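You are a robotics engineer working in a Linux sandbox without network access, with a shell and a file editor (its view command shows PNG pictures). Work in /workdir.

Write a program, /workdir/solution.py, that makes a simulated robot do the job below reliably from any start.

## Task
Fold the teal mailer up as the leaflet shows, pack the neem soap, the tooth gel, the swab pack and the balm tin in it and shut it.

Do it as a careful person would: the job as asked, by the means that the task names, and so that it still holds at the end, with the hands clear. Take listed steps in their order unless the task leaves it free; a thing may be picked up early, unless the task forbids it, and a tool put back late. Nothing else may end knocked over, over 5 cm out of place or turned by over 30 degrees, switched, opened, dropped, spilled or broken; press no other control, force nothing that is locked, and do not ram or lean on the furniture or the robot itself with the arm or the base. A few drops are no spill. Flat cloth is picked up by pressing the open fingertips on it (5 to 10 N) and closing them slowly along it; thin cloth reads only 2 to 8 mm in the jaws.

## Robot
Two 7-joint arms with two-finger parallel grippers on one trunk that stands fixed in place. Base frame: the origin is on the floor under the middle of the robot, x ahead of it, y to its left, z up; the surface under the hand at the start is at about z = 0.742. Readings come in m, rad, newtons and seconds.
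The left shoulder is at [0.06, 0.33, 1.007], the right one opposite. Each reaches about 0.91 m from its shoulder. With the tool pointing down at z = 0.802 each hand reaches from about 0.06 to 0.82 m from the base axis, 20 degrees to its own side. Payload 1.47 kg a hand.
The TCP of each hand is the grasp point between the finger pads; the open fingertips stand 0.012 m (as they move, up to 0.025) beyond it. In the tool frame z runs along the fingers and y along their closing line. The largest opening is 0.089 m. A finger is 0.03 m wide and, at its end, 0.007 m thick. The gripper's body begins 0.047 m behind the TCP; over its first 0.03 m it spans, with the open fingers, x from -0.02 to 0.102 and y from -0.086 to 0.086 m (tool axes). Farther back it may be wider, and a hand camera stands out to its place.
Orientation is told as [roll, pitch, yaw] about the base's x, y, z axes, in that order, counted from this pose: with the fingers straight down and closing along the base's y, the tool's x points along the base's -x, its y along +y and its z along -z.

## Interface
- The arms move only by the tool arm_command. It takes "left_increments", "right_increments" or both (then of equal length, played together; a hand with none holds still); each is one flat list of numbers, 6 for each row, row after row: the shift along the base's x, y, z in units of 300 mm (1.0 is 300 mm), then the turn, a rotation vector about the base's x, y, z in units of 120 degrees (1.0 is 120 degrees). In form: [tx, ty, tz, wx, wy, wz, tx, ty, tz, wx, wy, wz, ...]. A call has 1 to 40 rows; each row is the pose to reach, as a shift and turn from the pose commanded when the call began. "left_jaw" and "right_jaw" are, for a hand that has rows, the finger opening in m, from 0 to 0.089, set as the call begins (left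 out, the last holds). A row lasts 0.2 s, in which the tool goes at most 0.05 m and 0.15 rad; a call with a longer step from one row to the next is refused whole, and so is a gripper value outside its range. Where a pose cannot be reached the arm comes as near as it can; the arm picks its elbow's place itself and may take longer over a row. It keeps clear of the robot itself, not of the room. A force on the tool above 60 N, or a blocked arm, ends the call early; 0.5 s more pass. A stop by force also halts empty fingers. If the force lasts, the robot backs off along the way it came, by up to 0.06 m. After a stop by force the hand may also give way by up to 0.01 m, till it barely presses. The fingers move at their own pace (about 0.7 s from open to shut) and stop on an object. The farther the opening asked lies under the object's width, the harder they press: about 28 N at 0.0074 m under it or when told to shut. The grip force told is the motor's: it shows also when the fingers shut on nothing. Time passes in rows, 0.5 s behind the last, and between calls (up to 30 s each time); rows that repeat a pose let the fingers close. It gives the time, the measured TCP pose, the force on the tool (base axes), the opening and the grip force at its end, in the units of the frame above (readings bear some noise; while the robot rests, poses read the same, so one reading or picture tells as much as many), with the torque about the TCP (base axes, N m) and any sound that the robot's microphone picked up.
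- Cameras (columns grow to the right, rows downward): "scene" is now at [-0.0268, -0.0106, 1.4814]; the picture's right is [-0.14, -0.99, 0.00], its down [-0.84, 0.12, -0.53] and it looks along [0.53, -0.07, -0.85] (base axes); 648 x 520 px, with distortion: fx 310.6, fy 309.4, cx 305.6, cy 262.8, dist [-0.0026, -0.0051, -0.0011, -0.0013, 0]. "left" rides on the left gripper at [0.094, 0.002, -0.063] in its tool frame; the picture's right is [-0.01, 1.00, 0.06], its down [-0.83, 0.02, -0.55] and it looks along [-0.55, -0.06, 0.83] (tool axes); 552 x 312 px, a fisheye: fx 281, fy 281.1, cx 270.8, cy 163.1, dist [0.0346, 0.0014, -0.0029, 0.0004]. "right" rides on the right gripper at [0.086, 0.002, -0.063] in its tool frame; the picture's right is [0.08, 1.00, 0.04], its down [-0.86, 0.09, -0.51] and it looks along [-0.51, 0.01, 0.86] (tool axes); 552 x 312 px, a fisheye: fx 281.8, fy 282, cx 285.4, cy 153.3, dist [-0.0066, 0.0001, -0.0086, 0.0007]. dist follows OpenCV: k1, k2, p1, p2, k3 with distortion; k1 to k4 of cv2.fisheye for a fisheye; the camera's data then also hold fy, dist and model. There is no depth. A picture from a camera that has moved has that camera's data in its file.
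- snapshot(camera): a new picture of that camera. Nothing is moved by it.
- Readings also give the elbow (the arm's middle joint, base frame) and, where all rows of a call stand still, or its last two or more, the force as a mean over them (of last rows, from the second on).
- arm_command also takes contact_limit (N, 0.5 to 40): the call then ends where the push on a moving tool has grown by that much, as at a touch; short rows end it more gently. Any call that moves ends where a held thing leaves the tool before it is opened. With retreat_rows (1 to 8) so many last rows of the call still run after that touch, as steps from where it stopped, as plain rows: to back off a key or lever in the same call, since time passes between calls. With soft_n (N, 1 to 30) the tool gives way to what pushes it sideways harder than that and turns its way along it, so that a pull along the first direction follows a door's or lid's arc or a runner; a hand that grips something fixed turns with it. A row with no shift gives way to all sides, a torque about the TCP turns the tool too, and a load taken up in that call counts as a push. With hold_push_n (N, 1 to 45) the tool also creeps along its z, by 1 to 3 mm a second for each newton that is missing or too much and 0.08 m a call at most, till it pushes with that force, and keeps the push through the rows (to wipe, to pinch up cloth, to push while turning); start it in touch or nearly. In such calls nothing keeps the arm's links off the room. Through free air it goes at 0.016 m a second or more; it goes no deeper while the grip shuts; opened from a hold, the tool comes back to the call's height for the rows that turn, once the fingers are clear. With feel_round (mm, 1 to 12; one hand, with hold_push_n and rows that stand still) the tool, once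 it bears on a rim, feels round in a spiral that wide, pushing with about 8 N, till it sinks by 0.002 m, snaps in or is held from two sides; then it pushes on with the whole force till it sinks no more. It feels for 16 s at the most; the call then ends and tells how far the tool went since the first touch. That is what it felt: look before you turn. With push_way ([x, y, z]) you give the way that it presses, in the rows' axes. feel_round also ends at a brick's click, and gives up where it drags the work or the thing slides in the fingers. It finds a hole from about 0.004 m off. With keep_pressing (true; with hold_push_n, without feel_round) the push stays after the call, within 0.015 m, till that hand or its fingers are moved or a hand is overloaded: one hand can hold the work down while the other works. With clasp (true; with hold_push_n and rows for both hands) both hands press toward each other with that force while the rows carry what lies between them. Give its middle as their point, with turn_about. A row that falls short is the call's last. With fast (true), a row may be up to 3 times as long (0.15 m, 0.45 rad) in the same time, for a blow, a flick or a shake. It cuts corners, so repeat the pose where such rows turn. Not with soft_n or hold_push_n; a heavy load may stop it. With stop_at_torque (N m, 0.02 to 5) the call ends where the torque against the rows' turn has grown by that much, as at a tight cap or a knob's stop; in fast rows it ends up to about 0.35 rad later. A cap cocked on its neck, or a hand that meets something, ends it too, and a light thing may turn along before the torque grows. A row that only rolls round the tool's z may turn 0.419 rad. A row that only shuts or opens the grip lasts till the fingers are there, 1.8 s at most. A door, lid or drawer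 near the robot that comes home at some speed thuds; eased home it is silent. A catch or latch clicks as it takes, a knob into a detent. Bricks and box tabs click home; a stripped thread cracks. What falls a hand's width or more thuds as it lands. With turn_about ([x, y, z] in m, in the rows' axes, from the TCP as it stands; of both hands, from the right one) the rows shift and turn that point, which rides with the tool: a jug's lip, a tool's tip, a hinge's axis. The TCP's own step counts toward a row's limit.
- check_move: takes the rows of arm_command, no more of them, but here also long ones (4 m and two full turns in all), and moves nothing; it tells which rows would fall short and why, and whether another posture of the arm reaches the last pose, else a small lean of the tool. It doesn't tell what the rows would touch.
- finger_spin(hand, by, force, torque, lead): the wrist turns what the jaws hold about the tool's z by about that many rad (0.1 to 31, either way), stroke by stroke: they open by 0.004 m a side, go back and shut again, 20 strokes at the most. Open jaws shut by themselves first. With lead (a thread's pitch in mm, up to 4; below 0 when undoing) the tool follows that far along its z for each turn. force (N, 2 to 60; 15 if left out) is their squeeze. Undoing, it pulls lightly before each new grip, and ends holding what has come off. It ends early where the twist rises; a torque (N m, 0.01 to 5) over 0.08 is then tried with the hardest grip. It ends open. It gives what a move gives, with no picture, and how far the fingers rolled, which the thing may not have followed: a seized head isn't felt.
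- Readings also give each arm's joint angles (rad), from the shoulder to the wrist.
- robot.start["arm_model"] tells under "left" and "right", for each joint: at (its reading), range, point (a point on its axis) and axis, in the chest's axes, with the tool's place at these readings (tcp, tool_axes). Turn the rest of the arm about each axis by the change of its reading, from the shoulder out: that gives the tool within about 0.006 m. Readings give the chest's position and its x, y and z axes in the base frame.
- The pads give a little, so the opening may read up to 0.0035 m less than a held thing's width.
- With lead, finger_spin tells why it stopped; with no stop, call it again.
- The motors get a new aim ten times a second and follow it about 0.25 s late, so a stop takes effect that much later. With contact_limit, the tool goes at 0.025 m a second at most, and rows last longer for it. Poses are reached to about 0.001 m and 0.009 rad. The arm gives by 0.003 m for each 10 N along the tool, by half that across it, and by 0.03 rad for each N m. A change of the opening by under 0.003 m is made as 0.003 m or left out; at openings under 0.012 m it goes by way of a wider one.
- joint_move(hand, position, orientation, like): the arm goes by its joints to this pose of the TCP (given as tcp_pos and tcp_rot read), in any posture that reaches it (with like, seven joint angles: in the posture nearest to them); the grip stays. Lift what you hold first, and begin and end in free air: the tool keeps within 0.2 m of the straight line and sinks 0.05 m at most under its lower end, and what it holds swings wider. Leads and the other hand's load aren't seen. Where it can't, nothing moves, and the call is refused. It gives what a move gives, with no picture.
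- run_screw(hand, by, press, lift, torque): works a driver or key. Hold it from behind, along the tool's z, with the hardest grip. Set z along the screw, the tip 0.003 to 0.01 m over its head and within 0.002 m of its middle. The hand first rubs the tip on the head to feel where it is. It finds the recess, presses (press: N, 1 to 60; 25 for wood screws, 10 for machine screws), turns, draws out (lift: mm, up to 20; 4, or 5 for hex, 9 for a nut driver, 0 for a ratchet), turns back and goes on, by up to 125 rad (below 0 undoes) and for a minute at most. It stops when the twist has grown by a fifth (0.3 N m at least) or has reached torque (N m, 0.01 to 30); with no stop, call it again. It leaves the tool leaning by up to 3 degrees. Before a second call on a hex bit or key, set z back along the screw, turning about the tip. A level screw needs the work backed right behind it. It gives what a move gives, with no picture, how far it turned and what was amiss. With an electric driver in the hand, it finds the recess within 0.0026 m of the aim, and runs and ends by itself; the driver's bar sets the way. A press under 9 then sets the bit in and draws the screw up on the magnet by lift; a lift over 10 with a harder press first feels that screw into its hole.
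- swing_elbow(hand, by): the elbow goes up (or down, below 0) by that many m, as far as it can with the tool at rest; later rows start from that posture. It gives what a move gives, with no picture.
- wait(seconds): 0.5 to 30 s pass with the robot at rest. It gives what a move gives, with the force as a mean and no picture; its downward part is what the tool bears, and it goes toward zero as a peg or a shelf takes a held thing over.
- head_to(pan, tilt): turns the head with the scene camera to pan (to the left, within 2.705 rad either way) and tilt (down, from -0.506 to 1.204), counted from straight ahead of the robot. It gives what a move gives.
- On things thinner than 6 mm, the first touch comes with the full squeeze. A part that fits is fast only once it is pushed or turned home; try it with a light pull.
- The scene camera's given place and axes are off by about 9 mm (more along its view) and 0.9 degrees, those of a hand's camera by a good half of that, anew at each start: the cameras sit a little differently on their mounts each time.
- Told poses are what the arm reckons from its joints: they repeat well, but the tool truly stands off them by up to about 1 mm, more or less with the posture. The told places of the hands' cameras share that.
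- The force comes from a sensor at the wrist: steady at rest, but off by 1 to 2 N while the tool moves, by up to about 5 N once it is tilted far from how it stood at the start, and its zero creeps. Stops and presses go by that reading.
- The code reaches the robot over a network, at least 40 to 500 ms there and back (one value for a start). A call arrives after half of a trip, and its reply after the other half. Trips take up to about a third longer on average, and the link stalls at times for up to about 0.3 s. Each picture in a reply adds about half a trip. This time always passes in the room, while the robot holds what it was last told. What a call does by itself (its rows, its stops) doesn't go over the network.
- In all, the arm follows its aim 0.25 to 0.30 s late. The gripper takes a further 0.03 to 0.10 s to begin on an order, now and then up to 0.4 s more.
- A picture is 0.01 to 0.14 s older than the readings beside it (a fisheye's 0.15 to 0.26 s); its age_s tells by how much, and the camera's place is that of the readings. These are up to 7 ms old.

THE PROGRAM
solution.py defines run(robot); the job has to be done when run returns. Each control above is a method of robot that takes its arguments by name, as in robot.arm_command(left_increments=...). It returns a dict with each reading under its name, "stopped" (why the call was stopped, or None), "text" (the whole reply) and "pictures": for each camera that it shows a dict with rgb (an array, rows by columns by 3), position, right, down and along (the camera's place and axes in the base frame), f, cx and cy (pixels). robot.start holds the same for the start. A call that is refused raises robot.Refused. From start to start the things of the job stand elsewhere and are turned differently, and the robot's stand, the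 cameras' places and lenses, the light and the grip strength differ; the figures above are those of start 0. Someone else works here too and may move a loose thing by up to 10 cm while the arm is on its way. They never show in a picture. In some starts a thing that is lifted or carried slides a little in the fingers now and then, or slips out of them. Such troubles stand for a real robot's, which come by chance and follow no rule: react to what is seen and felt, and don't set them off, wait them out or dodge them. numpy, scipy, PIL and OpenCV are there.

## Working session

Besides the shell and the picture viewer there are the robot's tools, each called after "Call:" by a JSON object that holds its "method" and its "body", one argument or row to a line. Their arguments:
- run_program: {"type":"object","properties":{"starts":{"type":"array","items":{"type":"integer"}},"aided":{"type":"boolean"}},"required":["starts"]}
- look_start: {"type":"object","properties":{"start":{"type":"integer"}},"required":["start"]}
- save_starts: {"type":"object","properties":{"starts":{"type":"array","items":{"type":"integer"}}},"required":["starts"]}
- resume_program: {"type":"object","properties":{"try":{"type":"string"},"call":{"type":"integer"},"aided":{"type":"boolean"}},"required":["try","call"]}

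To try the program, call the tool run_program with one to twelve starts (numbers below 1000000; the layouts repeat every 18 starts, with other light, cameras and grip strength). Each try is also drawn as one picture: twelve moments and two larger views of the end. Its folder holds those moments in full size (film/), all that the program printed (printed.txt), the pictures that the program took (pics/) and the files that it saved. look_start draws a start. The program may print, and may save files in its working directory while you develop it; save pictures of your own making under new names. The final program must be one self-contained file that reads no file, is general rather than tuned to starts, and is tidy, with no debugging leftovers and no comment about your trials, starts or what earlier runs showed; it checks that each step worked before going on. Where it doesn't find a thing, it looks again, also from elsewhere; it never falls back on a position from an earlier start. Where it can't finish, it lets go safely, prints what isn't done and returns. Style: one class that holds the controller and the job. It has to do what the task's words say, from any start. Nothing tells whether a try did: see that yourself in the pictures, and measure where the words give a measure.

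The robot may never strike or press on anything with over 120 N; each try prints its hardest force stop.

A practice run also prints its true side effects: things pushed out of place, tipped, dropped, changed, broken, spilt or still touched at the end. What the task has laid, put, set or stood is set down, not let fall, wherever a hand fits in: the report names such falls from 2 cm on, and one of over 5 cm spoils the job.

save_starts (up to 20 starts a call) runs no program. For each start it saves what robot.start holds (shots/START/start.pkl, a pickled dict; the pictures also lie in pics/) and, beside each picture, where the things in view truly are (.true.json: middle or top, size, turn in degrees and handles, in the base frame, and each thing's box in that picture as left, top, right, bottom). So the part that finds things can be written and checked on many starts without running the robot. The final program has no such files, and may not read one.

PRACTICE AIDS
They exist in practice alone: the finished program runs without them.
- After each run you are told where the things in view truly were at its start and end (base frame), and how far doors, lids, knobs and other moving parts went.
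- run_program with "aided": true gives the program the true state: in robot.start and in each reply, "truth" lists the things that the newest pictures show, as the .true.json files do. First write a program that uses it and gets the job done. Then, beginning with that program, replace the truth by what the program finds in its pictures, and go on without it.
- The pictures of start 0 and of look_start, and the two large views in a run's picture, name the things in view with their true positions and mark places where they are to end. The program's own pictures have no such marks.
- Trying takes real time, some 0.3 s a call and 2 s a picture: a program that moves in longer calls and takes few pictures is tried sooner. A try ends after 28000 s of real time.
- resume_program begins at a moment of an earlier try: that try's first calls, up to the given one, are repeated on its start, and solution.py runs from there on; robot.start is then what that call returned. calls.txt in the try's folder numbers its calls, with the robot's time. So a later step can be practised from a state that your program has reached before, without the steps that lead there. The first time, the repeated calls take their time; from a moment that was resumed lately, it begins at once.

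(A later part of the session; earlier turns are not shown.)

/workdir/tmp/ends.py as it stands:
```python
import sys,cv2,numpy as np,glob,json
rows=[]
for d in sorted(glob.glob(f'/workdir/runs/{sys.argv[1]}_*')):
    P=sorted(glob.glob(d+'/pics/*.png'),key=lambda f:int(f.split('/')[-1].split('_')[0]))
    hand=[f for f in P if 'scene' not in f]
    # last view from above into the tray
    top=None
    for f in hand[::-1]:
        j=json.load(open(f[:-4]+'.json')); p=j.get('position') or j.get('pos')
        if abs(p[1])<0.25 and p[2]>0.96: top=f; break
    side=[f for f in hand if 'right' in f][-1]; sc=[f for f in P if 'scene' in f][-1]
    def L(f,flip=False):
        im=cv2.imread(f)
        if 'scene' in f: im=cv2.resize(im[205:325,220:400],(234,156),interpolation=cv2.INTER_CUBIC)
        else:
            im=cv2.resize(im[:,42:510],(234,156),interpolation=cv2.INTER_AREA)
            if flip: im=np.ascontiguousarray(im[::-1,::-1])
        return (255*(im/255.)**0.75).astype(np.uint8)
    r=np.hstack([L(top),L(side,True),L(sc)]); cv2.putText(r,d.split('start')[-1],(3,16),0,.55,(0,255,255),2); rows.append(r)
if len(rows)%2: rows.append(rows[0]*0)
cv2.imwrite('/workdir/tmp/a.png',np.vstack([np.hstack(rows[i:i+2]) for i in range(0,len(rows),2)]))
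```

Call:
{"method": "run_program", "body": {
  "starts": [324,325,326,327,328,329,330,331,332,333,334,335]
}}

```text
start 324: the program ran to its end; ended at 1428 s after 682 calls; force stops 0; side effects: none; picture: runs/088_start324/film.png
truly, at the start (base frame, m): teal mailer middle [0.463, 0.013, 0.744], turned -100.0 degrees; neem soap middle [0.455, -0.401, 0.753], turned 117.0 degrees; teal mailer inside top [0.467, 0.012, 0.745], turned -100.0 degrees; tooth gel middle [0.404, 0.303, 0.753], turned -53.0 degrees; swab pack middle [0.54, -0.229, 0.751], turned -70.0 degrees; balm tin middle [0.566, 0.267, 0.752], turned 33.0 degrees; teal mailer right inner wall middle [0.434, -0.163, 0.744], turned to 0.0 degrees (shut 90.0, open 0.0); teal mailer right wall top middle [0.438, -0.136, 0.744], turned to 0.0 degrees (shut 90.0, open 0.0); teal mailer right outer wall middle [0.443, -0.109, 0.744], turned to 0.0 degrees (shut 90.0, open 0.0); teal mailer right front ear middle [0.369, -0.091, 0.744], turned to -0.0 degrees (shut 90.0, open 0.0); teal mailer right back ear middle [0.518, -0.116, 0.744], turned to 0.0 degrees (shut 90.0, open 0.0); teal mailer left front ear middle [0.408, 0.141, 0.744], turned to -0.0 degrees (shut 90.0, open 0.0); teal mailer front wall middle [0.387, 0.025, 0.744], turned to 0.0 degrees (shut 90.0, open 0.0); teal mailer left outer wall middle [0.483, 0.134, 0.744], turned to 0.0 degrees (shut 90.0, open 0.0); teal mailer left wall top middle [0.488, 0.162, 0.744], turned to 0.0 degrees (shut 90.0, open 0.0); teal mailer left inner wall middle [0.492, 0.188, 0.744], turned to 0.0 degrees (shut 90.0, open 0.0)
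truly, at the end (base frame, m): teal mailer middle [0.473, 0.0, 0.744], turned -87.0 degrees; teal mailer left wall top middle [0.468, 0.095, 0.793], turned to 91.4 degrees (shut 90.0, open 0.0); teal mailer right wall top middle [0.477, -0.095, 0.793], turned to 91.1 degrees (shut 90.0, open 0.0); teal mailer right front ear middle [0.447, -0.096, 0.767], turned to 89.4 degrees (shut 90.0, open 0.0); teal mailer left outer wall middle [0.468, 0.099, 0.769], turned to 89.4 degrees (shut 90.0, open 0.0); teal mailer right outer wall middle [0.477, -0.098, 0.769], turned to 89.4 degrees (shut 90.0, open 0.0); teal mailer left inner wall middle [0.468, 0.091, 0.769], turned to 87.8 degrees (shut 90.0, open 0.0); teal mailer right inner wall middle [0.477, -0.091, 0.769], turned to 88.0 degrees (shut 90.0, open 0.0); teal mailer right lid wing middle [0.477, -0.086, 0.773], turned to 91.7 degrees (shut 90.0, open 0.0)
truly, parts that move: teal mailer right inner wall turns from 90 (shut) to 0 (open) degrees: 0 at the start, 0 to 98.9 on the way, 88 at the end; teal mailer right wall top turns from 90 (shut) to 0 (open) degrees: 0 at the start, 0 to 98.4 on the way, 91.1 at the end; teal mailer right outer wall turns from 90 (shut) to 0 (open) degrees: 0 at the start, 0 to 90.5 on the way, 89.4 at the end; teal mailer right front ear turns from 90 (shut) to 0 (open) degrees: -0 at the start, -18.7 to 153.9 on the way, 89.4 at the end; teal mailer right back ear turns from 90 (shut) to 0 (open) degrees: 0 at the start, -40.1 to 154 on the way, 89.4 at the end; teal mailer left front ear turns from 90 (shut) to 0 (open) degrees: -0 at the start, -18.7 to 154.6 on the way, 89.4 at the end; teal mailer front wall turns from 90 (shut) to 0 (open) degrees: 0 at the start, 0 to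 142.8 on the way, 89.4 at the end; teal mailer left outer wall turns from 90 (shut) to 0 (open) degrees: 0 at the start, 0 to 90.6 on the way, 89.4 at the end
the jaws did not take the swab pack; trying again
The mailer is folded, packed and shut.

start 325: the program ran to its end; ended at 1141 s after 589 calls; force stops 0; side effects: none; picture: runs/088_start325/film.png
truly, at the start (base frame, m): teal mailer middle [0.515, -0.083, 0.744], turned -96.0 degrees; neem soap middle [0.551, 0.312, 0.753], turned 13.0 degrees; teal mailer inside top [0.519, -0.083, 0.746], turned -96.0 degrees; tooth gel middle [0.624, -0.301, 0.754], turned -57.0 degrees; swab pack middle [0.529, -0.41, 0.752], turned -88.0 degrees; balm tin middle [0.682, 0.104, 0.752], turned -160.0 degrees; teal mailer right front ear middle [0.427, -0.191, 0.744], turned to -0.0 degrees (shut 90.0, open 0.0); teal mailer right wall top middle [0.498, -0.233, 0.744], turned to 0.0 degrees (shut 90.0, open 0.0); teal mailer right outer wall middle [0.501, -0.205, 0.744], turned to 0.0 degrees (shut 90.0, open 0.0); teal mailer right inner wall middle [0.495, -0.26, 0.744], turned to 0.0 degrees (shut 90.0, open 0.0); teal mailer left front ear middle [0.452, 0.042, 0.744], turned to -0.0 degrees (shut 90.0, open 0.0); teal mailer left inner wall middle [0.534, 0.094, 0.744], turned to 0.0 degrees (shut 90.0, open 0.0); teal mailer left wall top middle [0.531, 0.067, 0.744], turned to 0.0 degrees (shut 90.0, open 0.0); teal mailer front wall middle [0.438, -0.074, 0.744], turned to 0.0 degrees (shut 90.0, open 0.0); teal mailer left outer wall middle [0.528, 0.039, 0.744], turned to 0.0 degrees (shut 90.0, open 0.0); teal mailer right back ear middle [0.577, -0.208, 0.744], turned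 to 0.0 degrees (shut 90.0, open 0.0)
truly, at the end (base frame, m): teal mailer inside top [0.477, -0.003, 0.746], turned -88.0 degrees; teal mailer right wall top middle [0.477, -0.098, 0.793], turned to 92.3 degrees (shut 90.0, open 0.0); teal mailer left wall top middle [0.47, 0.092, 0.793], turned to 92.6 degrees (shut 90.0, open 0.0); teal mailer right front ear middle [0.447, -0.099, 0.768], turned to 89.4 degrees (shut 90.0, open 0.0); teal mailer right outer wall middle [0.477, -0.101, 0.769], turned to 89.4 degrees (shut 90.0, open 0.0); teal mailer left outer wall middle [0.47, 0.096, 0.769], turned to 89.4 degrees (shut 90.0, open 0.0); teal mailer right inner wall middle [0.477, -0.094, 0.769], turned to 86.9 degrees (shut 90.0, open 0.0); teal mailer right lid wing middle [0.477, -0.089, 0.774], turned to 92.7 degrees (shut 90.0, open 0.0); teal mailer left inner wall middle [0.47, 0.088, 0.769], turned to 86.6 degrees (shut 90.0, open 0.0)
truly, parts that move: teal mailer right front ear turns from 90 (shut) to 0 (open) degrees: -0 at the start, -22.2 to 155.8 on the way, 89.4 at the end; teal mailer right wall top turns from 90 (shut) to 0 (open) degrees: 0 at the start, 0 to 98.5 on the way, 92.3 at the end; teal mailer right outer wall turns from 90 (shut) to 0 (open) degrees: 0 at the start, 0 to 90.6 on the way, 89.4 at the end; teal mailer right inner wall turns from 90 (shut) to 0 (open) degrees: 0 at the start, 0 to 109.4 on the way, 86.9 at the end; teal mailer left front ear turns from 90 (shut) to 0 (open) degrees: -0 at the start, -22.2 to 153.7 on the way, 89.4 at the end; teal mailer left inner wall turns from 90 (shut) to 0 (open) degrees: 0 at the start, 0 to 99.3 on the way, 86.6 at the end; teal mailer left wall top turns from 90 (shut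) to 0 (open) degrees: 0 at the start, -0.2 to 98.4 on the way, 92.6 at the end; teal mailer front wall turns from 90 (shut) to 0 (open) degrees: 0 at the start, 0 to 144.1 on the way, 89.4 at the end
The mailer is folded, packed and shut.

start 326: the program ran to its end; ended at 1377 s after 619 calls; force stops 0; side effects: none; picture: runs/088_start326/film.png
truly, at the start (base frame, m): teal mailer middle [0.529, 0.01, 0.75], turned -106.0 degrees; neem soap middle [0.625, 0.394, 0.759], turned 14.0 degrees; teal mailer inside top [0.532, 0.008, 0.752], turned -106.0 degrees; tooth gel middle [0.676, -0.256, 0.759], turned 121.0 degrees; swab pack middle [0.662, 0.295, 0.758], turned 154.0 degrees; balm tin middle [0.746, -0.18, 0.758], turned -5.0 degrees; teal mailer left front ear middle [0.489, 0.144, 0.75], turned to -0.0 degrees (shut 90.0, open 0.0); teal mailer left wall top middle [0.571, 0.154, 0.75], turned to 0.0 degrees (shut 90.0, open 0.0); teal mailer left outer wall middle [0.563, 0.128, 0.75], turned to -0.0 degrees (shut 90.0, open 0.0); teal mailer left inner wall middle [0.579, 0.18, 0.75], turned to 0.0 degrees (shut 90.0, open 0.0); teal mailer right inner wall middle [0.478, -0.161, 0.75], turned to 0.0 degrees (shut 90.0, open 0.0); teal mailer front wall middle [0.455, 0.031, 0.75], turned to -0.0 degrees (shut 90.0, open 0.0); teal mailer right wall top middle [0.486, -0.135, 0.75], turned to 0.0 degrees (shut 90.0, open 0.0); teal mailer right front ear middle [0.423, -0.082, 0.75], turned to -0.0 degrees (shut 90.0, open 0.0); teal mailer right outer wall middle [0.494, -0.109, 0.75], turned to -0.0 degrees (shut 90.0, open 0.0); teal mailer right back ear middle [0.568, -0.125, 0.75], turned to 0.0 degrees (shut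 90.0, open 0.0)
truly, at the end (base frame, m): teal mailer inside top [0.479, -0.002, 0.752], turned -86.0 degrees; teal mailer left wall top middle [0.469, 0.092, 0.8], turned to 89.2 degrees (shut 90.0, open 0.0); teal mailer right wall top middle [0.481, -0.098, 0.799], turned to 92.3 degrees (shut 90.0, open 0.0); teal mailer left outer wall middle [0.469, 0.096, 0.775], turned to 89.4 degrees (shut 90.0, open 0.0); teal mailer right outer wall middle [0.482, -0.101, 0.775], turned to 89.4 degrees (shut 90.0, open 0.0); teal mailer left inner wall middle [0.469, 0.088, 0.776], turned to 89.9 degrees (shut 90.0, open 0.0); teal mailer right inner wall middle [0.481, -0.094, 0.775], turned to 86.8 degrees (shut 90.0, open 0.0); teal mailer right lid wing middle [0.481, -0.089, 0.78], turned to 90.9 degrees (shut 90.0, open 0.0)
truly, parts that move: teal mailer left front ear turns from 90 (shut) to 0 (open) degrees: -0 at the start, -25.4 to 153.3 on the way, 89.4 at the end; teal mailer left wall top turns from 90 (shut) to 0 (open) degrees: 0 at the start, -0.2 to 98.5 on the way, 89.2 at the end; teal mailer left outer wall turns from 90 (shut) to 0 (open) degrees: -0 at the start, -0.1 to 90.6 on the way, 89.4 at the end; teal mailer left inner wall turns from 90 (shut) to 0 (open) degrees: 0 at the start, 0 to 109.5 on the way, 89.9 at the end; teal mailer right inner wall turns from 90 (shut) to 0 (open) degrees: 0 at the start, 0 to 109.4 on the way, 86.8 at the end; teal mailer front wall turns from 90 (shut) to 0 (open) degrees: -0 at the start, -0 to 145.3 on the way, 89.4 at the end; teal mailer right wall top turns from 90 (shut) to 0 (open) degrees: 0 at the start, 0 to 98.2 on the way, 92.3 at the end; teal mailer right front ear turns from 90 (shut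) to 0 (open) degrees: -0 at the start, -25.4 to 153.4 on the way, 89.4 at the end
The mailer is folded, packed and shut.

start 327: the program ran to its end; ended at 1178 s after 645 calls; force stops 0; side effects: none; picture: runs/088_start327/film.png
truly, at the start (base frame, m): teal mailer middle [0.452, 0.055, 0.734], turned -78.0 degrees; neem soap middle [0.404, -0.347, 0.742], turned 142.0 degrees; teal mailer inside top [0.456, 0.056, 0.736], turned -78.0 degrees; tooth gel middle [0.389, -0.229, 0.743], turned 40.0 degrees; swab pack middle [0.589, 0.31, 0.742], turned -95.0 degrees; balm tin middle [0.431, 0.344, 0.742], turned 116.0 degrees; teal mailer right inner wall middle [0.49, -0.119, 0.734], turned to 0.0 degrees (shut 90.0, open 0.0); teal mailer right wall top middle [0.484, -0.092, 0.734], turned to 0.0 degrees (shut 90.0, open 0.0); teal mailer right outer wall middle [0.478, -0.065, 0.734], turned to -0.0 degrees (shut 90.0, open 0.0); teal mailer right back ear middle [0.551, -0.043, 0.734], turned to 0.0 degrees (shut 90.0, open 0.0); teal mailer right front ear middle [0.403, -0.076, 0.734], turned to -0.0 degrees (shut 90.0, open 0.0); teal mailer left inner wall middle [0.414, 0.229, 0.734], turned to 0.0 degrees (shut 90.0, open 0.0); teal mailer left wall top middle [0.419, 0.202, 0.734], turned to 0.0 degrees (shut 90.0, open 0.0); teal mailer left outer wall middle [0.425, 0.175, 0.734], turned to 0.0 degrees (shut 90.0, open 0.0); teal mailer left front ear middle [0.353, 0.154, 0.734], turned to -0.0 degrees (shut 90.0, open 0.0); teal mailer left back ear middle [0.501, 0.186, 0.734], turned to 0.0 degrees (shut 90.0, open 0.0)
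truly, at the end (base frame, m): teal mailer inside top [0.474, 0.0, 0.736], turned -88.0 degrees; teal mailer left wall top middle [0.467, 0.095, 0.783], turned to 92.3 degrees (shut 90.0, open 0.0); teal mailer right wall top middle [0.473, -0.096, 0.783], turned to 93.5 degrees (shut 90.0, open 0.0); teal mailer right front ear middle [0.443, -0.097, 0.758], turned to 89.4 degrees (shut 90.0, open 0.0); teal mailer left outer wall middle [0.466, 0.098, 0.759], turned to 89.4 degrees (shut 90.0, open 0.0); teal mailer right outer wall middle [0.474, -0.099, 0.759], turned to 89.4 degrees (shut 90.0, open 0.0); teal mailer left inner wall middle [0.467, 0.091, 0.759], turned to 86.9 degrees (shut 90.0, open 0.0); teal mailer right inner wall middle [0.473, -0.092, 0.759], turned to 85.7 degrees (shut 90.0, open 0.0); teal mailer right lid wing middle [0.473, -0.086, 0.764], turned to 94.3 degrees (shut 90.0, open 0.0)
truly, parts that move: teal mailer right inner wall turns from 90 (shut) to 0 (open) degrees: 0 at the start, 0 to 99.9 on the way, 85.7 at the end; teal mailer right wall top turns from 90 (shut) to 0 (open) degrees: 0 at the start, 0 to 98.4 on the way, 93.5 at the end; teal mailer right outer wall turns from 90 (shut) to 0 (open) degrees: -0 at the start, -0 to 90.5 on the way, 89.4 at the end; teal mailer right back ear turns from 90 (shut) to 0 (open) degrees: 0 at the start, -36.4 to 155.9 on the way, 89.4 at the end; teal mailer right front ear turns from 90 (shut) to 0 (open) degrees: -0 at the start, -24.2 to 154.6 on the way, 89.4 at the end; teal mailer left inner wall turns from 90 (shut) to 0 (open) degrees: 0 at the start, 0 to 109 on the way, 86.9 at the end; teal mailer left wall top turns from 90 (shut) to 0 (open) degrees: 0 at the start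, -0.2 to 98.4 on the way, 92.3 at the end; teal mailer left outer wall turns from 90 (shut) to 0 (open) degrees: 0 at the start, -0.1 to 90.6 on the way, 89.4 at the end
stopped in row 14 (right hand): the held thing left the tool; the commanded pose is now the measured one; trying again
The mailer is folded, packed and shut.

start 328: the program ran to its end; ended at 1163 s after 636 calls; force stops 0; side effects: none; picture: runs/088_start328/film.png
truly, at the start (base frame, m): teal mailer middle [0.47, 0.182, 0.736], turned -113.0 degrees; neem soap middle [0.35, 0.383, 0.744], turned 89.0 degrees; teal mailer inside top [0.474, 0.181, 0.738], turned -113.0 degrees; tooth gel middle [0.529, 0.421, 0.745], turned -54.0 degrees; swab pack middle [0.599, -0.207, 0.744], turned -73.0 degrees; balm tin middle [0.551, -0.117, 0.744], turned -9.0 degrees; teal mailer right inner wall middle [0.401, 0.018, 0.736], turned to 0.0 degrees (shut 90.0, open 0.0); teal mailer right back ear middle [0.494, 0.044, 0.736], turned to 0.0 degrees (shut 90.0, open 0.0); teal mailer right wall top middle [0.411, 0.043, 0.736], turned to 0.0 degrees (shut 90.0, open 0.0); teal mailer left front ear middle [0.446, 0.32, 0.736], turned to -0.0 degrees (shut 90.0, open 0.0); teal mailer right outer wall middle [0.422, 0.069, 0.736], turned to 0.0 degrees (shut 90.0, open 0.0); teal mailer left inner wall middle [0.54, 0.346, 0.736], turned to 0.0 degrees (shut 90.0, open 0.0); teal mailer right lid wing middle [0.571, 0.026, 0.736], turned to 0.0 degrees (shut 90.0, open 0.0); teal mailer left wall top middle [0.529, 0.321, 0.736], turned to 0.0 degrees (shut 90.0, open 0.0); teal mailer left outer wall middle [0.518, 0.295, 0.736], turned to 0.0 degrees (shut 90.0, open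 0.0); teal mailer right front ear middle [0.355, 0.104, 0.736], turned to -0.0 degrees (shut 90.0, open 0.0)
truly, at the end (base frame, m): teal mailer inside top [0.476, -0.002, 0.738], turned -89.0 degrees; teal mailer right wall top middle [0.474, -0.098, 0.785], turned to 91.9 degrees (shut 90.0, open 0.0); teal mailer left wall top middle [0.469, 0.093, 0.785], turned to 92.4 degrees (shut 90.0, open 0.0); teal mailer right outer wall middle [0.474, -0.101, 0.761], turned to 89.4 degrees (shut 90.0, open 0.0); teal mailer left outer wall middle [0.469, 0.096, 0.761], turned to 89.4 degrees (shut 90.0, open 0.0); teal mailer right inner wall middle [0.474, -0.094, 0.761], turned to 87.3 degrees (shut 90.0, open 0.0); teal mailer right lid wing middle [0.474, -0.089, 0.766], turned to 89.8 degrees (shut 90.0, open 0.0); teal mailer left inner wall middle [0.47, 0.089, 0.761], turned to 86.8 degrees (shut 90.0, open 0.0)
truly, parts that move: teal mailer right inner wall turns from 90 (shut) to 0 (open) degrees: 0 at the start, 0 to 109.5 on the way, 87.3 at the end; teal mailer right back ear turns from 90 (shut) to 0 (open) degrees: 0 at the start, -63 to 156.5 on the way, 89.4 at the end; teal mailer right wall top turns from 90 (shut) to 0 (open) degrees: 0 at the start, 0 to 98.5 on the way, 91.9 at the end; teal mailer left front ear turns from 90 (shut) to 0 (open) degrees: -0 at the start, -27.3 to 152.1 on the way, 89.4 at the end; teal mailer right outer wall turns from 90 (shut) to 0 (open) degrees: 0 at the start, 0 to 90.6 on the way, 89.4 at the end; teal mailer left inner wall turns from 90 (shut) to 0 (open) degrees: 0 at the start, 0 to 107.9 on the way, 86.8 at the end; teal mailer right lid wing turns from 90 (shut) to 0 (open) degrees: 0 at the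 start, 0 to 154.1 on the way, 89.8 at the end; teal mailer left wall top turns from 90 (shut) to 0 (open) degrees: 0 at the start, -0.2 to 98.5 on the way, 92.4 at the end
The mailer is folded, packed and shut.

start 329: the program ran to its end; ended at 1298 s after 642 calls; force stops 0; side effects: none; picture: runs/088_start329/film.png
truly, at the start (base frame, m): teal mailer middle [0.532, 0.162, 0.747], turned 99.0 degrees; neem soap middle [0.429, 0.418, 0.755], turned -14.0 degrees; teal mailer inside top [0.528, 0.161, 0.748], turned 99.0 degrees; tooth gel middle [0.574, -0.222, 0.754], turned 90.0 degrees; swab pack middle [0.556, 0.424, 0.755], turned 175.0 degrees; balm tin middle [0.459, -0.089, 0.754], turned 12.0 degrees; teal mailer left inner wall middle [0.561, -0.014, 0.747], turned to 0.0 degrees (shut 90.0, open 0.0); teal mailer left wall top middle [0.556, 0.013, 0.747], turned to 0.0 degrees (shut 90.0, open 0.0); teal mailer left back ear middle [0.476, 0.034, 0.747], turned to 0.0 degrees (shut 90.0, open 0.0); teal mailer left outer wall middle [0.552, 0.041, 0.747], turned to -0.0 degrees (shut 90.0, open 0.0); teal mailer left lid wing middle [0.397, 0.034, 0.747], turned to 0.0 degrees (shut 90.0, open 0.0); teal mailer left front ear middle [0.626, 0.058, 0.747], turned to -0.0 degrees (shut 90.0, open 0.0); teal mailer back wall middle [0.456, 0.15, 0.747], turned to -0.0 degrees (shut 90.0, open 0.0); teal mailer right back ear middle [0.438, 0.266, 0.747], turned to 0.0 degrees (shut 90.0, open 0.0); teal mailer right inner wall middle [0.503, 0.338, 0.747], turned to 0.0 degrees (shut 90.0, open 0.0); teal mailer right lid wing middle [0.364, 0.24, 0.747], turned to 0.0 degrees (shut 90.0, open 0.0)
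truly, at the end (base frame, m): teal mailer inside top [0.479, 0.0, 0.748], turned -87.0 degrees; teal mailer left wall top middle [0.47, 0.095, 0.796], turned to 91.8 degrees (shut 90.0, open 0.0); teal mailer right wall top middle [0.48, -0.096, 0.796], turned to 91.1 degrees (shut 90.0, open 0.0); teal mailer left outer wall middle [0.47, 0.098, 0.771], turned to 89.4 degrees (shut 90.0, open 0.0); teal mailer right outer wall middle [0.481, -0.099, 0.771], turned to 89.4 degrees (shut 90.0, open 0.0); teal mailer left inner wall middle [0.47, 0.091, 0.771], turned to 87.4 degrees (shut 90.0, open 0.0); teal mailer right inner wall middle [0.48, -0.092, 0.772], turned to 88.1 degrees (shut 90.0, open 0.0); teal mailer right lid wing middle [0.48, -0.087, 0.776], turned to 91.8 degrees (shut 90.0, open 0.0)
truly, parts that move: teal mailer left inner wall turns from 90 (shut) to 0 (open) degrees: 0 at the start, 0 to 107.4 on the way, 87.4 at the end; teal mailer left wall top turns from 90 (shut) to 0 (open) degrees: 0 at the start, -0.2 to 98.4 on the way, 91.8 at the end; teal mailer left back ear turns from 90 (shut) to 0 (open) degrees: 0 at the start, -38.5 to 156.8 on the way, 89.4 at the end; teal mailer left outer wall turns from 90 (shut) to 0 (open) degrees: -0 at the start, -0 to 90.6 on the way, 89.4 at the end; teal mailer left lid wing turns from 90 (shut) to 0 (open) degrees: 0 at the start, 0 to 151.9 on the way, 90.5 at the end; teal mailer left front ear turns from 90 (shut) to 0 (open) degrees: -0 at the start, -23.6 to 152.6 on the way, 89.4 at the end; teal mailer back wall turns from 90 (shut) to 0 (open) degrees: -0 at the start, -0 to 151.4 on the way, 91.1 at the end; teal mailer right back ear turns from 90 (shut) to 0 (open) degrees: 0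 at the start, -38.5 to 154.7 on the way, 89.4 at the end
The mailer is folded, packed and shut.

start 330: the program ran to its end; ended at 1193 s after 636 calls; force stops 0; side effects: none; picture: runs/088_start330/film.png
truly, at the start (base frame, m): teal mailer middle [0.462, 0.136, 0.746], turned 169.0 degrees; neem soap middle [0.602, 0.314, 0.754], turned -34.0 degrees; teal mailer inside top [0.461, 0.132, 0.747], turned 169.0 degrees; tooth gel middle [0.405, 0.323, 0.755], turned 139.0 degrees; swab pack middle [0.516, -0.207, 0.754], turned 153.0 degrees; balm tin middle [0.351, -0.258, 0.753], turned -73.0 degrees; teal mailer right front ear middle [0.36, 0.231, 0.746], turned to -0.0 degrees (shut 90.0, open 0.0); teal mailer front wall middle [0.476, 0.211, 0.746], turned to 0.0 degrees (shut 90.0, open 0.0); teal mailer tuck flap middle [0.421, -0.085, 0.746], turned to -0.0 degrees (shut 90.0, open 0.0); teal mailer right outer wall middle [0.341, 0.158, 0.746], turned to -0.0 degrees (shut 90.0, open 0.0); teal mailer right wall top middle [0.313, 0.163, 0.746], turned to -0.0 degrees (shut 90.0, open 0.0); teal mailer lid middle [0.434, -0.014, 0.746], turned to -0.0 degrees (shut 90.0, open 0.0); teal mailer right lid wing middle [0.331, 0.004, 0.746], turned to 0.0 degrees (shut 90.0, open 0.0); teal mailer right inner wall middle [0.287, 0.168, 0.746], turned to -0.0 degrees (shut 90.0, open 0.0); teal mailer left front ear middle [0.591, 0.188, 0.746], turned to -0.0 degrees (shut 90.0, open 0.0); teal mailer back wall middle [0.448, 0.06, 0.746], turned to -0.0 degrees (shut 90.0, open 0.0)
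truly, at the end (base frame, m): teal mailer middle [0.47, -0.001, 0.746], turned -88.0 degrees; teal mailer left wall top middle [0.467, 0.094, 0.795], turned to 92.3 degrees (shut 90.0, open 0.0); teal mailer right wall top middle [0.473, -0.096, 0.795], turned to 92.4 degrees (shut 90.0, open 0.0); teal mailer right front ear middle [0.443, -0.097, 0.769], turned to 89.4 degrees (shut 90.0, open 0.0); teal mailer left outer wall middle [0.467, 0.097, 0.771], turned to 89.4 degrees (shut 90.0, open 0.0); teal mailer right outer wall middle [0.473, -0.1, 0.771], turned to 89.4 degrees (shut 90.0, open 0.0); teal mailer right inner wall middle [0.472, -0.092, 0.771], turned to 86.8 degrees (shut 90.0, open 0.0); teal mailer left inner wall middle [0.467, 0.09, 0.771], turned to 86.8 degrees (shut 90.0, open 0.0); teal mailer right lid wing middle [0.473, -0.088, 0.775], turned to 89.8 degrees (shut 90.0, open 0.0)
truly, parts that move: teal mailer right front ear turns from 90 (shut) to 0 (open) degrees: -0 at the start, -22.2 to 155.7 on the way, 89.4 at the end; teal mailer front wall turns from 90 (shut) to 0 (open) degrees: 0 at the start, 0 to 144.1 on the way, 89.4 at the end; teal mailer tuck flap turns from 90 (shut) to 0 (open) degrees: -0 at the start, -0.5 to 110 on the way, 87.9 at the end; teal mailer right outer wall turns from 90 (shut) to 0 (open) degrees: -0 at the start, -0 to 90.6 on the way, 89.4 at the end; teal mailer right wall top turns from 90 (shut) to 0 (open) degrees: -0 at the start, -0 to 98.4 on the way, 92.4 at the end; teal mailer lid turns from 90 (shut) to 0 (open) degrees: -0 at the start, -5.2 to 91.5 on the way, 91.5 at the end; teal mailer right lid wing turns from 90 (shut) to 0 (open) degrees: 0 at the start, 0 to 151.3 on the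 way, 89.8 at the end; teal mailer right inner wall turns from 90 (shut) to 0 (open) degrees: -0 at the start, -0 to 108.9 on the way, 86.8 at the end
The mailer is folded, packed and shut.

start 331: the program ran to its end; ended at 1301 s after 614 calls; force stops 0; side effects: none; picture: runs/088_start331/film.png
truly, at the start (base frame, m): teal mailer middle [0.523, 0.037, 0.749], turned -119.0 degrees; neem soap middle [0.715, 0.269, 0.757], turned 110.0 degrees; teal mailer inside top [0.527, 0.035, 0.75], turned -119.0 degrees; tooth gel middle [0.549, 0.265, 0.757], turned 90.0 degrees; swab pack middle [0.467, -0.315, 0.757], turned 147.0 degrees; balm tin middle [0.661, -0.312, 0.757], turned 76.0 degrees; teal mailer right inner wall middle [0.438, -0.119, 0.749], turned to 0.0 degrees (shut 90.0, open 0.0); teal mailer right wall top middle [0.451, -0.095, 0.749], turned to 0.0 degrees (shut 90.0, open 0.0); teal mailer right outer wall middle [0.464, -0.071, 0.749], turned to 0.0 degrees (shut 90.0, open 0.0); teal mailer right back ear middle [0.533, -0.102, 0.749], turned to 0.0 degrees (shut 90.0, open 0.0); teal mailer right front ear middle [0.4, -0.03, 0.749], turned to -0.0 degrees (shut 90.0, open 0.0); teal mailer left front ear middle [0.513, 0.177, 0.749], turned to -0.0 degrees (shut 90.0, open 0.0); teal mailer front wall middle [0.456, 0.074, 0.749], turned to -0.0 degrees (shut 90.0, open 0.0); teal mailer right lid wing middle [0.608, -0.128, 0.749], turned to 0.0 degrees (shut 90.0, open 0.0); teal mailer left outer wall middle [0.582, 0.145, 0.749], turned to -0.0 degrees (shut 90.0, open 0.0); teal mailer left wall top middle [0.595, 0.17, 0.749], turned to 0.0 degrees (shut 90.0, open 0.0)
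truly, at the end (base frame, m): teal mailer inside top [0.495, -0.001, 0.75], turned -87.0 degrees; teal mailer left wall top middle [0.486, 0.094, 0.798], turned to 92.0 degrees (shut 90.0, open 0.0); teal mailer right wall top middle [0.497, -0.096, 0.798], turned to 92.7 degrees (shut 90.0, open 0.0); teal mailer left outer wall middle [0.486, 0.097, 0.774], turned to 89.4 degrees (shut 90.0, open 0.0); teal mailer right outer wall middle [0.497, -0.099, 0.774], turned to 89.4 degrees (shut 90.0, open 0.0); teal mailer left inner wall middle [0.486, 0.09, 0.774], turned to 87.2 degrees (shut 90.0, open 0.0); teal mailer right inner wall middle [0.497, -0.092, 0.774], turned to 86.4 degrees (shut 90.0, open 0.0); teal mailer right lid wing middle [0.497, -0.088, 0.778], turned to 89.0 degrees (shut 90.0, open 0.0)
truly, parts that move: teal mailer right inner wall turns from 90 (shut) to 0 (open) degrees: 0 at the start, 0 to 99.3 on the way, 86.4 at the end; teal mailer right wall top turns from 90 (shut) to 0 (open) degrees: 0 at the start, 0 to 98.4 on the way, 92.7 at the end; teal mailer right outer wall turns from 90 (shut) to 0 (open) degrees: 0 at the start, 0 to 90.6 on the way, 89.4 at the end; teal mailer right back ear turns from 90 (shut) to 0 (open) degrees: 0 at the start, -26.7 to 154.7 on the way, 89.4 at the end; teal mailer right front ear turns from 90 (shut) to 0 (open) degrees: -0 at the start, -22.8 to 154.1 on the way, 89.4 at the end; teal mailer left front ear turns from 90 (shut) to 0 (open) degrees: -0 at the start, -22.8 to 154.4 on the way, 89.4 at the end; teal mailer front wall turns from 90 (shut) to 0 (open) degrees: -0 at the start, -0 to 144.3 on the way, 89.4 at the end; teal mailer right lid wing turns from 90 (shut) to 0 (open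) degrees: 0 at the start, 0 to 153.1 on the way, 89 at the end
The mailer is folded, packed and shut.

start 332: the program ran to its end; ended at 1151 s after 626 calls; force stops 0; side effects: none; picture: runs/088_start332/film.png
truly, at the start (base frame, m): teal mailer middle [0.424, -0.01, 0.748], turned -100.0 degrees; neem soap middle [0.438, 0.278, 0.756], turned 152.0 degrees; teal mailer inside top [0.428, -0.011, 0.749], turned -100.0 degrees; tooth gel middle [0.451, -0.266, 0.756], turned -178.0 degrees; swab pack middle [0.518, 0.429, 0.755], turned 98.0 degrees; balm tin middle [0.615, -0.248, 0.755], turned -75.0 degrees; teal mailer left inner wall middle [0.454, 0.166, 0.748], turned to 0.0 degrees (shut 90.0, open 0.0); teal mailer left wall top middle [0.449, 0.139, 0.748], turned to 0.0 degrees (shut 90.0, open 0.0); teal mailer right wall top middle [0.398, -0.159, 0.748], turned to 0.0 degrees (shut 90.0, open 0.0); teal mailer right outer wall middle [0.403, -0.131, 0.748], turned to 0.0 degrees (shut 90.0, open 0.0); teal mailer right back ear middle [0.478, -0.139, 0.748], turned to 0.0 degrees (shut 90.0, open 0.0); teal mailer right inner wall middle [0.393, -0.186, 0.748], turned to 0.0 degrees (shut 90.0, open 0.0); teal mailer left outer wall middle [0.445, 0.111, 0.748], turned to 0.0 degrees (shut 90.0, open 0.0); teal mailer left front ear middle [0.369, 0.119, 0.748], turned to -0.0 degrees (shut 90.0, open 0.0); teal mailer right front ear middle [0.329, -0.113, 0.748], turned to -0.0 degrees (shut 90.0, open 0.0); teal mailer right lid wing middle [0.557, -0.139, 0.748], turned to 0.0 degrees (shut 90.0, open 0.0)
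truly, at the end (base frame, m): teal mailer middle [0.466, -0.001, 0.748], turned -88.0 degrees; teal mailer left wall top middle [0.462, 0.094, 0.797], turned to 90.5 degrees (shut 90.0, open 0.0); teal mailer right wall top middle [0.47, -0.096, 0.797], turned to 91.6 degrees (shut 90.0, open 0.0); teal mailer right front ear middle [0.44, -0.097, 0.771], turned to 89.4 degrees (shut 90.0, open 0.0); teal mailer left outer wall middle [0.462, 0.097, 0.772], turned to 89.4 degrees (shut 90.0, open 0.0); teal mailer right outer wall middle [0.47, -0.099, 0.772], turned to 89.4 degrees (shut 90.0, open 0.0); teal mailer left inner wall middle [0.462, 0.09, 0.773], turned to 88.6 degrees (shut 90.0, open 0.0); teal mailer right inner wall middle [0.47, -0.092, 0.773], turned to 87.6 degrees (shut 90.0, open 0.0); teal mailer right lid wing middle [0.47, -0.088, 0.777], turned to 91.2 degrees (shut 90.0, open 0.0)
truly, parts that move: teal mailer left inner wall turns from 90 (shut) to 0 (open) degrees: 0 at the start, 0 to 109.2 on the way, 88.6 at the end; teal mailer left wall top turns from 90 (shut) to 0 (open) degrees: 0 at the start, -0.2 to 98.4 on the way, 90.5 at the end; teal mailer right wall top turns from 90 (shut) to 0 (open) degrees: 0 at the start, 0 to 98.4 on the way, 91.6 at the end; teal mailer right outer wall turns from 90 (shut) to 0 (open) degrees: 0 at the start, 0 to 90.6 on the way, 89.4 at the end; teal mailer right back ear turns from 90 (shut) to 0 (open) degrees: 0 at the start, -32.4 to 152 on the way, 89.4 at the end; teal mailer right inner wall turns from 90 (shut) to 0 (open) degrees: 0 at the start, 0 to 109.7 on the way, 87.6 at the end; teal mailer left outer wall turns from 90 (shut) to 0 (open) degrees: 0 at the start, -0.1 to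 90.6 on the way, 89.4 at the end; teal mailer left front ear turns from 90 (shut) to 0 (open) degrees: -0 at the start, -21 to 154.2 on the way, 89.4 at the end
The mailer is folded, packed and shut.

start 333: the program ran to its end; ended at 1180 s after 628 calls; force stops 0; side effects: none; picture: runs/088_start333/film.png
truly, at the start (base frame, m): teal mailer middle [0.522, -0.137, 0.746], turned -70.0 degrees; neem soap middle [0.527, 0.197, 0.755], turned -113.0 degrees; teal mailer inside top [0.526, -0.136, 0.747], turned -70.0 degrees; tooth gel middle [0.425, -0.309, 0.754], turned 147.0 degrees; swab pack middle [0.48, 0.288, 0.754], turned 142.0 degrees; balm tin middle [0.476, -0.411, 0.753], turned 56.0 degrees; teal mailer right front ear middle [0.491, -0.273, 0.746], turned to -0.0 degrees (shut 90.0, open 0.0); teal mailer front wall middle [0.45, -0.163, 0.746], turned to -0.0 degrees (shut 90.0, open 0.0); teal mailer right outer wall middle [0.564, -0.253, 0.746], turned to -0.0 degrees (shut 90.0, open 0.0); teal mailer left inner wall middle [0.462, 0.03, 0.746], turned to 0.0 degrees (shut 90.0, open 0.0); teal mailer right wall top middle [0.574, -0.279, 0.746], turned to 0.0 degrees (shut 90.0, open 0.0); teal mailer right inner wall middle [0.583, -0.305, 0.746], turned to 0.0 degrees (shut 90.0, open 0.0); teal mailer left wall top middle [0.471, 0.005, 0.746], turned to 0.0 degrees (shut 90.0, open 0.0); teal mailer left front ear middle [0.411, -0.052, 0.746], turned to -0.0 degrees (shut 90.0, open 0.0); teal mailer left outer wall middle [0.48, -0.021, 0.746], turned to -0.0 degrees (shut 90.0, open 0.0); teal mailer right back ear middle [0.633, -0.222, 0.746], turned to 0.0 degrees (shut 90.0, open 0.0)
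truly, at the end (base frame, m): teal mailer inside top [0.475, -0.002, 0.747], turned -88.0 degrees; teal mailer right wall top middle [0.474, -0.097, 0.795], turned to 91.2 degrees (shut 90.0, open 0.0); teal mailer left wall top middle [0.468, 0.093, 0.795], turned to 92.4 degrees (shut 90.0, open 0.0); teal mailer right outer wall middle [0.474, -0.1, 0.771], turned to 89.4 degrees (shut 90.0, open 0.0); teal mailer left outer wall middle [0.468, 0.097, 0.771], turned to 89.4 degrees (shut 90.0, open 0.0); teal mailer right inner wall middle [0.473, -0.093, 0.771], turned to 88.0 degrees (shut 90.0, open 0.0); teal mailer right lid wing middle [0.474, -0.088, 0.775], turned to 90.9 degrees (shut 90.0, open 0.0); teal mailer left inner wall middle [0.468, 0.09, 0.771], turned to 86.8 degrees (shut 90.0, open 0.0)
truly, parts that move: teal mailer right front ear turns from 90 (shut) to 0 (open) degrees: -0 at the start, -24.8 to 154.9 on the way, 89.4 at the end; teal mailer front wall turns from 90 (shut) to 0 (open) degrees: -0 at the start, -0 to 145.1 on the way, 89.4 at the end; teal mailer right outer wall turns from 90 (shut) to 0 (open) degrees: -0 at the start, -0 to 90.6 on the way, 89.4 at the end; teal mailer left inner wall turns from 90 (shut) to 0 (open) degrees: 0 at the start, 0 to 108 on the way, 86.8 at the end; teal mailer right wall top turns from 90 (shut) to 0 (open) degrees: 0 at the start, 0 to 98.4 on the way, 91.2 at the end; teal mailer right inner wall turns from 90 (shut) to 0 (open) degrees: 0 at the start, 0 to 108.6 on the way, 88 at the end; teal mailer left wall top turns from 90 (shut) to 0 (open) degrees: 0 at the start, -0.2 to 98.5 on the way, 92.4 at the end; teal mailer left front ear turns from 90 (shut) to 0 (open) degrees: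 -0 at the start, -24.8 to 155.2 on the way, 89.4 at the end
The mailer is folded, packed and shut.

start 334: the program ran to its end; ended at 1224 s after 607 calls; force stops 0; side effects: none; picture: runs/088_start334/film.png
truly, at the start (base frame, m): teal mailer middle [0.495, -0.023, 0.742], turned -108.0 degrees; neem soap middle [0.632, 0.183, 0.75], turned 157.0 degrees; teal mailer inside top [0.499, -0.025, 0.744], turned -108.0 degrees; tooth gel middle [0.448, -0.344, 0.752], turned 131.0 degrees; swab pack middle [0.538, -0.39, 0.75], turned -88.0 degrees; balm tin middle [0.464, 0.22, 0.75], turned 68.0 degrees; teal mailer left front ear middle [0.461, 0.112, 0.742], turned to -0.0 degrees (shut 90.0, open 0.0); teal mailer right inner wall middle [0.439, -0.192, 0.742], turned to 0.0 degrees (shut 90.0, open 0.0); teal mailer left wall top middle [0.543, 0.12, 0.742], turned to 0.0 degrees (shut 90.0, open 0.0); teal mailer right wall top middle [0.448, -0.166, 0.742], turned to 0.0 degrees (shut 90.0, open 0.0); teal mailer left outer wall middle [0.534, 0.093, 0.742], turned to -0.0 degrees (shut 90.0, open 0.0); teal mailer left inner wall middle [0.552, 0.146, 0.742], turned to 0.0 degrees (shut 90.0, open 0.0); teal mailer right back ear middle [0.53, -0.159, 0.742], turned to 0.0 degrees (shut 90.0, open 0.0); teal mailer right lid wing middle [0.608, -0.171, 0.742], turned to 0.0 degrees (shut 90.0, open 0.0); teal mailer right outer wall middle [0.457, -0.14, 0.742], turned to -0.0 degrees (shut 90.0, open 0.0); teal mailer front wall middle [0.423, 0.001, 0.742], turned to -0.0 degrees (shut 90.0, open 0.0)
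truly, at the end (base frame, m): teal mailer inside top [0.477, -0.003, 0.744], turned -89.0 degrees; teal mailer right wall top middle [0.475, -0.098, 0.791], turned to 92.4 degrees (shut 90.0, open 0.0); teal mailer left wall top middle [0.471, 0.092, 0.791], turned to 91.7 degrees (shut 90.0, open 0.0); teal mailer right outer wall middle [0.475, -0.102, 0.767], turned to 89.4 degrees (shut 90.0, open 0.0); teal mailer left outer wall middle [0.471, 0.095, 0.767], turned to 89.4 degrees (shut 90.0, open 0.0); teal mailer right inner wall middle [0.475, -0.094, 0.767], turned to 86.7 degrees (shut 90.0, open 0.0); teal mailer right lid wing middle [0.475, -0.09, 0.771], turned to 90.0 degrees (shut 90.0, open 0.0); teal mailer left inner wall middle [0.471, 0.088, 0.767], turned to 87.5 degrees (shut 90.0, open 0.0)
truly, parts that move: teal mailer left front ear turns from 90 (shut) to 0 (open) degrees: -0 at the start, -26.7 to 152.7 on the way, 89.4 at the end; teal mailer right inner wall turns from 90 (shut) to 0 (open) degrees: 0 at the start, 0 to 108.4 on the way, 86.7 at the end; teal mailer left wall top turns from 90 (shut) to 0 (open) degrees: 0 at the start, -0.2 to 98.7 on the way, 91.7 at the end; teal mailer right wall top turns from 90 (shut) to 0 (open) degrees: 0 at the start, 0 to 98.6 on the way, 92.4 at the end; teal mailer left outer wall turns from 90 (shut) to 0 (open) degrees: -0 at the start, -0.1 to 90.6 on the way, 89.4 at the end; teal mailer left inner wall turns from 90 (shut) to 0 (open) degrees: 0 at the start, 0 to 107.9 on the way, 87.5 at the end; teal mailer right back ear turns from 90 (shut) to 0 (open) degrees: 0 at the start, -66.1 to 158.2 on the way, 89.4 at the end; teal mailer right lid wing turns from 90 (shut) to 0 (open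) degrees: 0 at the start, 0 to 153.8 on the way, 90 at the end
The mailer is folded, packed and shut.

start 335: the program ran to its end; ended at 1264 s after 638 calls; force stops 0; side effects: none; picture: runs/088_start335/film.png
truly, at the start (base frame, m): teal mailer middle [0.612, 0.01, 0.746], turned 114.0 degrees; neem soap middle [0.496, 0.353, 0.754], turned 29.0 degrees; teal mailer inside top [0.609, 0.009, 0.747], turned 114.0 degrees; tooth gel middle [0.605, 0.283, 0.754], turned 81.0 degrees; swab pack middle [0.683, -0.278, 0.753], turned 5.0 degrees; balm tin middle [0.51, -0.364, 0.753], turned -120.0 degrees; teal mailer left lid wing middle [0.515, -0.148, 0.746], turned to 0.0 degrees (shut 90.0, open 0.0); teal mailer tuck flap middle [0.408, -0.082, 0.746], turned to -0.0 degrees (shut 90.0, open 0.0); teal mailer lid middle [0.473, -0.052, 0.746], turned to -0.0 degrees (shut 90.0, open 0.0); teal mailer left back ear middle [0.592, -0.128, 0.746], turned to 0.0 degrees (shut 90.0, open 0.0); teal mailer back wall middle [0.542, -0.022, 0.746], turned to -0.0 degrees (shut 90.0, open 0.0); teal mailer right lid wing middle [0.429, 0.042, 0.746], turned to 0.0 degrees (shut 90.0, open 0.0); teal mailer right inner wall middle [0.539, 0.173, 0.746], turned to 0.0 degrees (shut 90.0, open 0.0); teal mailer right back ear middle [0.495, 0.086, 0.746], turned to 0.0 degrees (shut 90.0, open 0.0); teal mailer right wall top middle [0.55, 0.148, 0.746], turned to 0.0 degrees (shut 90.0, open 0.0); teal mailer right outer wall middle [0.562, 0.122, 0.746], turned to 0.0 degrees (shut 90.0, open 0.0)
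truly, at the end (base frame, m): teal mailer inside top [0.507, -0.001, 0.747], turned -88.0 degrees; teal mailer right wall top middle [0.505, -0.096, 0.795], turned to 91.6 degrees (shut 90.0, open 0.0); teal mailer left wall top middle [0.5, 0.094, 0.795], turned to 92.4 degrees (shut 90.0, open 0.0); teal mailer right front ear middle [0.475, -0.097, 0.769], turned to 89.4 degrees (shut 90.0, open 0.0); teal mailer left outer wall middle [0.5, 0.098, 0.771], turned to 89.4 degrees (shut 90.0, open 0.0); teal mailer right outer wall middle [0.505, -0.099, 0.771], turned to 89.4 degrees (shut 90.0, open 0.0); teal mailer right inner wall middle [0.505, -0.092, 0.771], turned to 87.6 degrees (shut 90.0, open 0.0); teal mailer left inner wall middle [0.5, 0.09, 0.771], turned to 86.8 degrees (shut 90.0, open 0.0); teal mailer right lid wing middle [0.505, -0.087, 0.775], turned to 92.1 degrees (shut 90.0, open 0.0)
truly, parts that move: teal mailer left lid wing turns from 90 (shut) to 0 (open) degrees: 0 at the start, 0 to 155 on the way, 92.2 at the end; teal mailer tuck flap turns from 90 (shut) to 0 (open) degrees: -0 at the start, -1 to 109.4 on the way, 87.9 at the end; teal mailer lid turns from 90 (shut) to 0 (open) degrees: -0 at the start, -3.7 to 91.5 on the way, 91.5 at the end; teal mailer left back ear turns from 90 (shut) to 0 (open) degrees: 0 at the start, -56.8 to 157.7 on the way, 89.4 at the end; teal mailer back wall turns from 90 (shut) to 0 (open) degrees: -0 at the start, -0.1 to 155.7 on the way, 91.1 at the end; teal mailer right lid wing turns from 90 (shut) to 0 (open) degrees: 0 at the start, 0 to 155 on the way, 92.1 at the end; teal mailer right inner wall turns from 90 (shut) to 0 (open) degrees: 0 at the start, 0 to 108.5 on the way,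 87.6 at the end; teal mailer right back ear turns from 90 (shut) to 0 (open) degrees: 0 at the start, -56.8 to 157.4 on the way, 89.4 at the end
The mailer is folded, packed and shut.
```

```bash
cd /workdir; python3 tmp/ends.py 088
```

```text
(no output)
```

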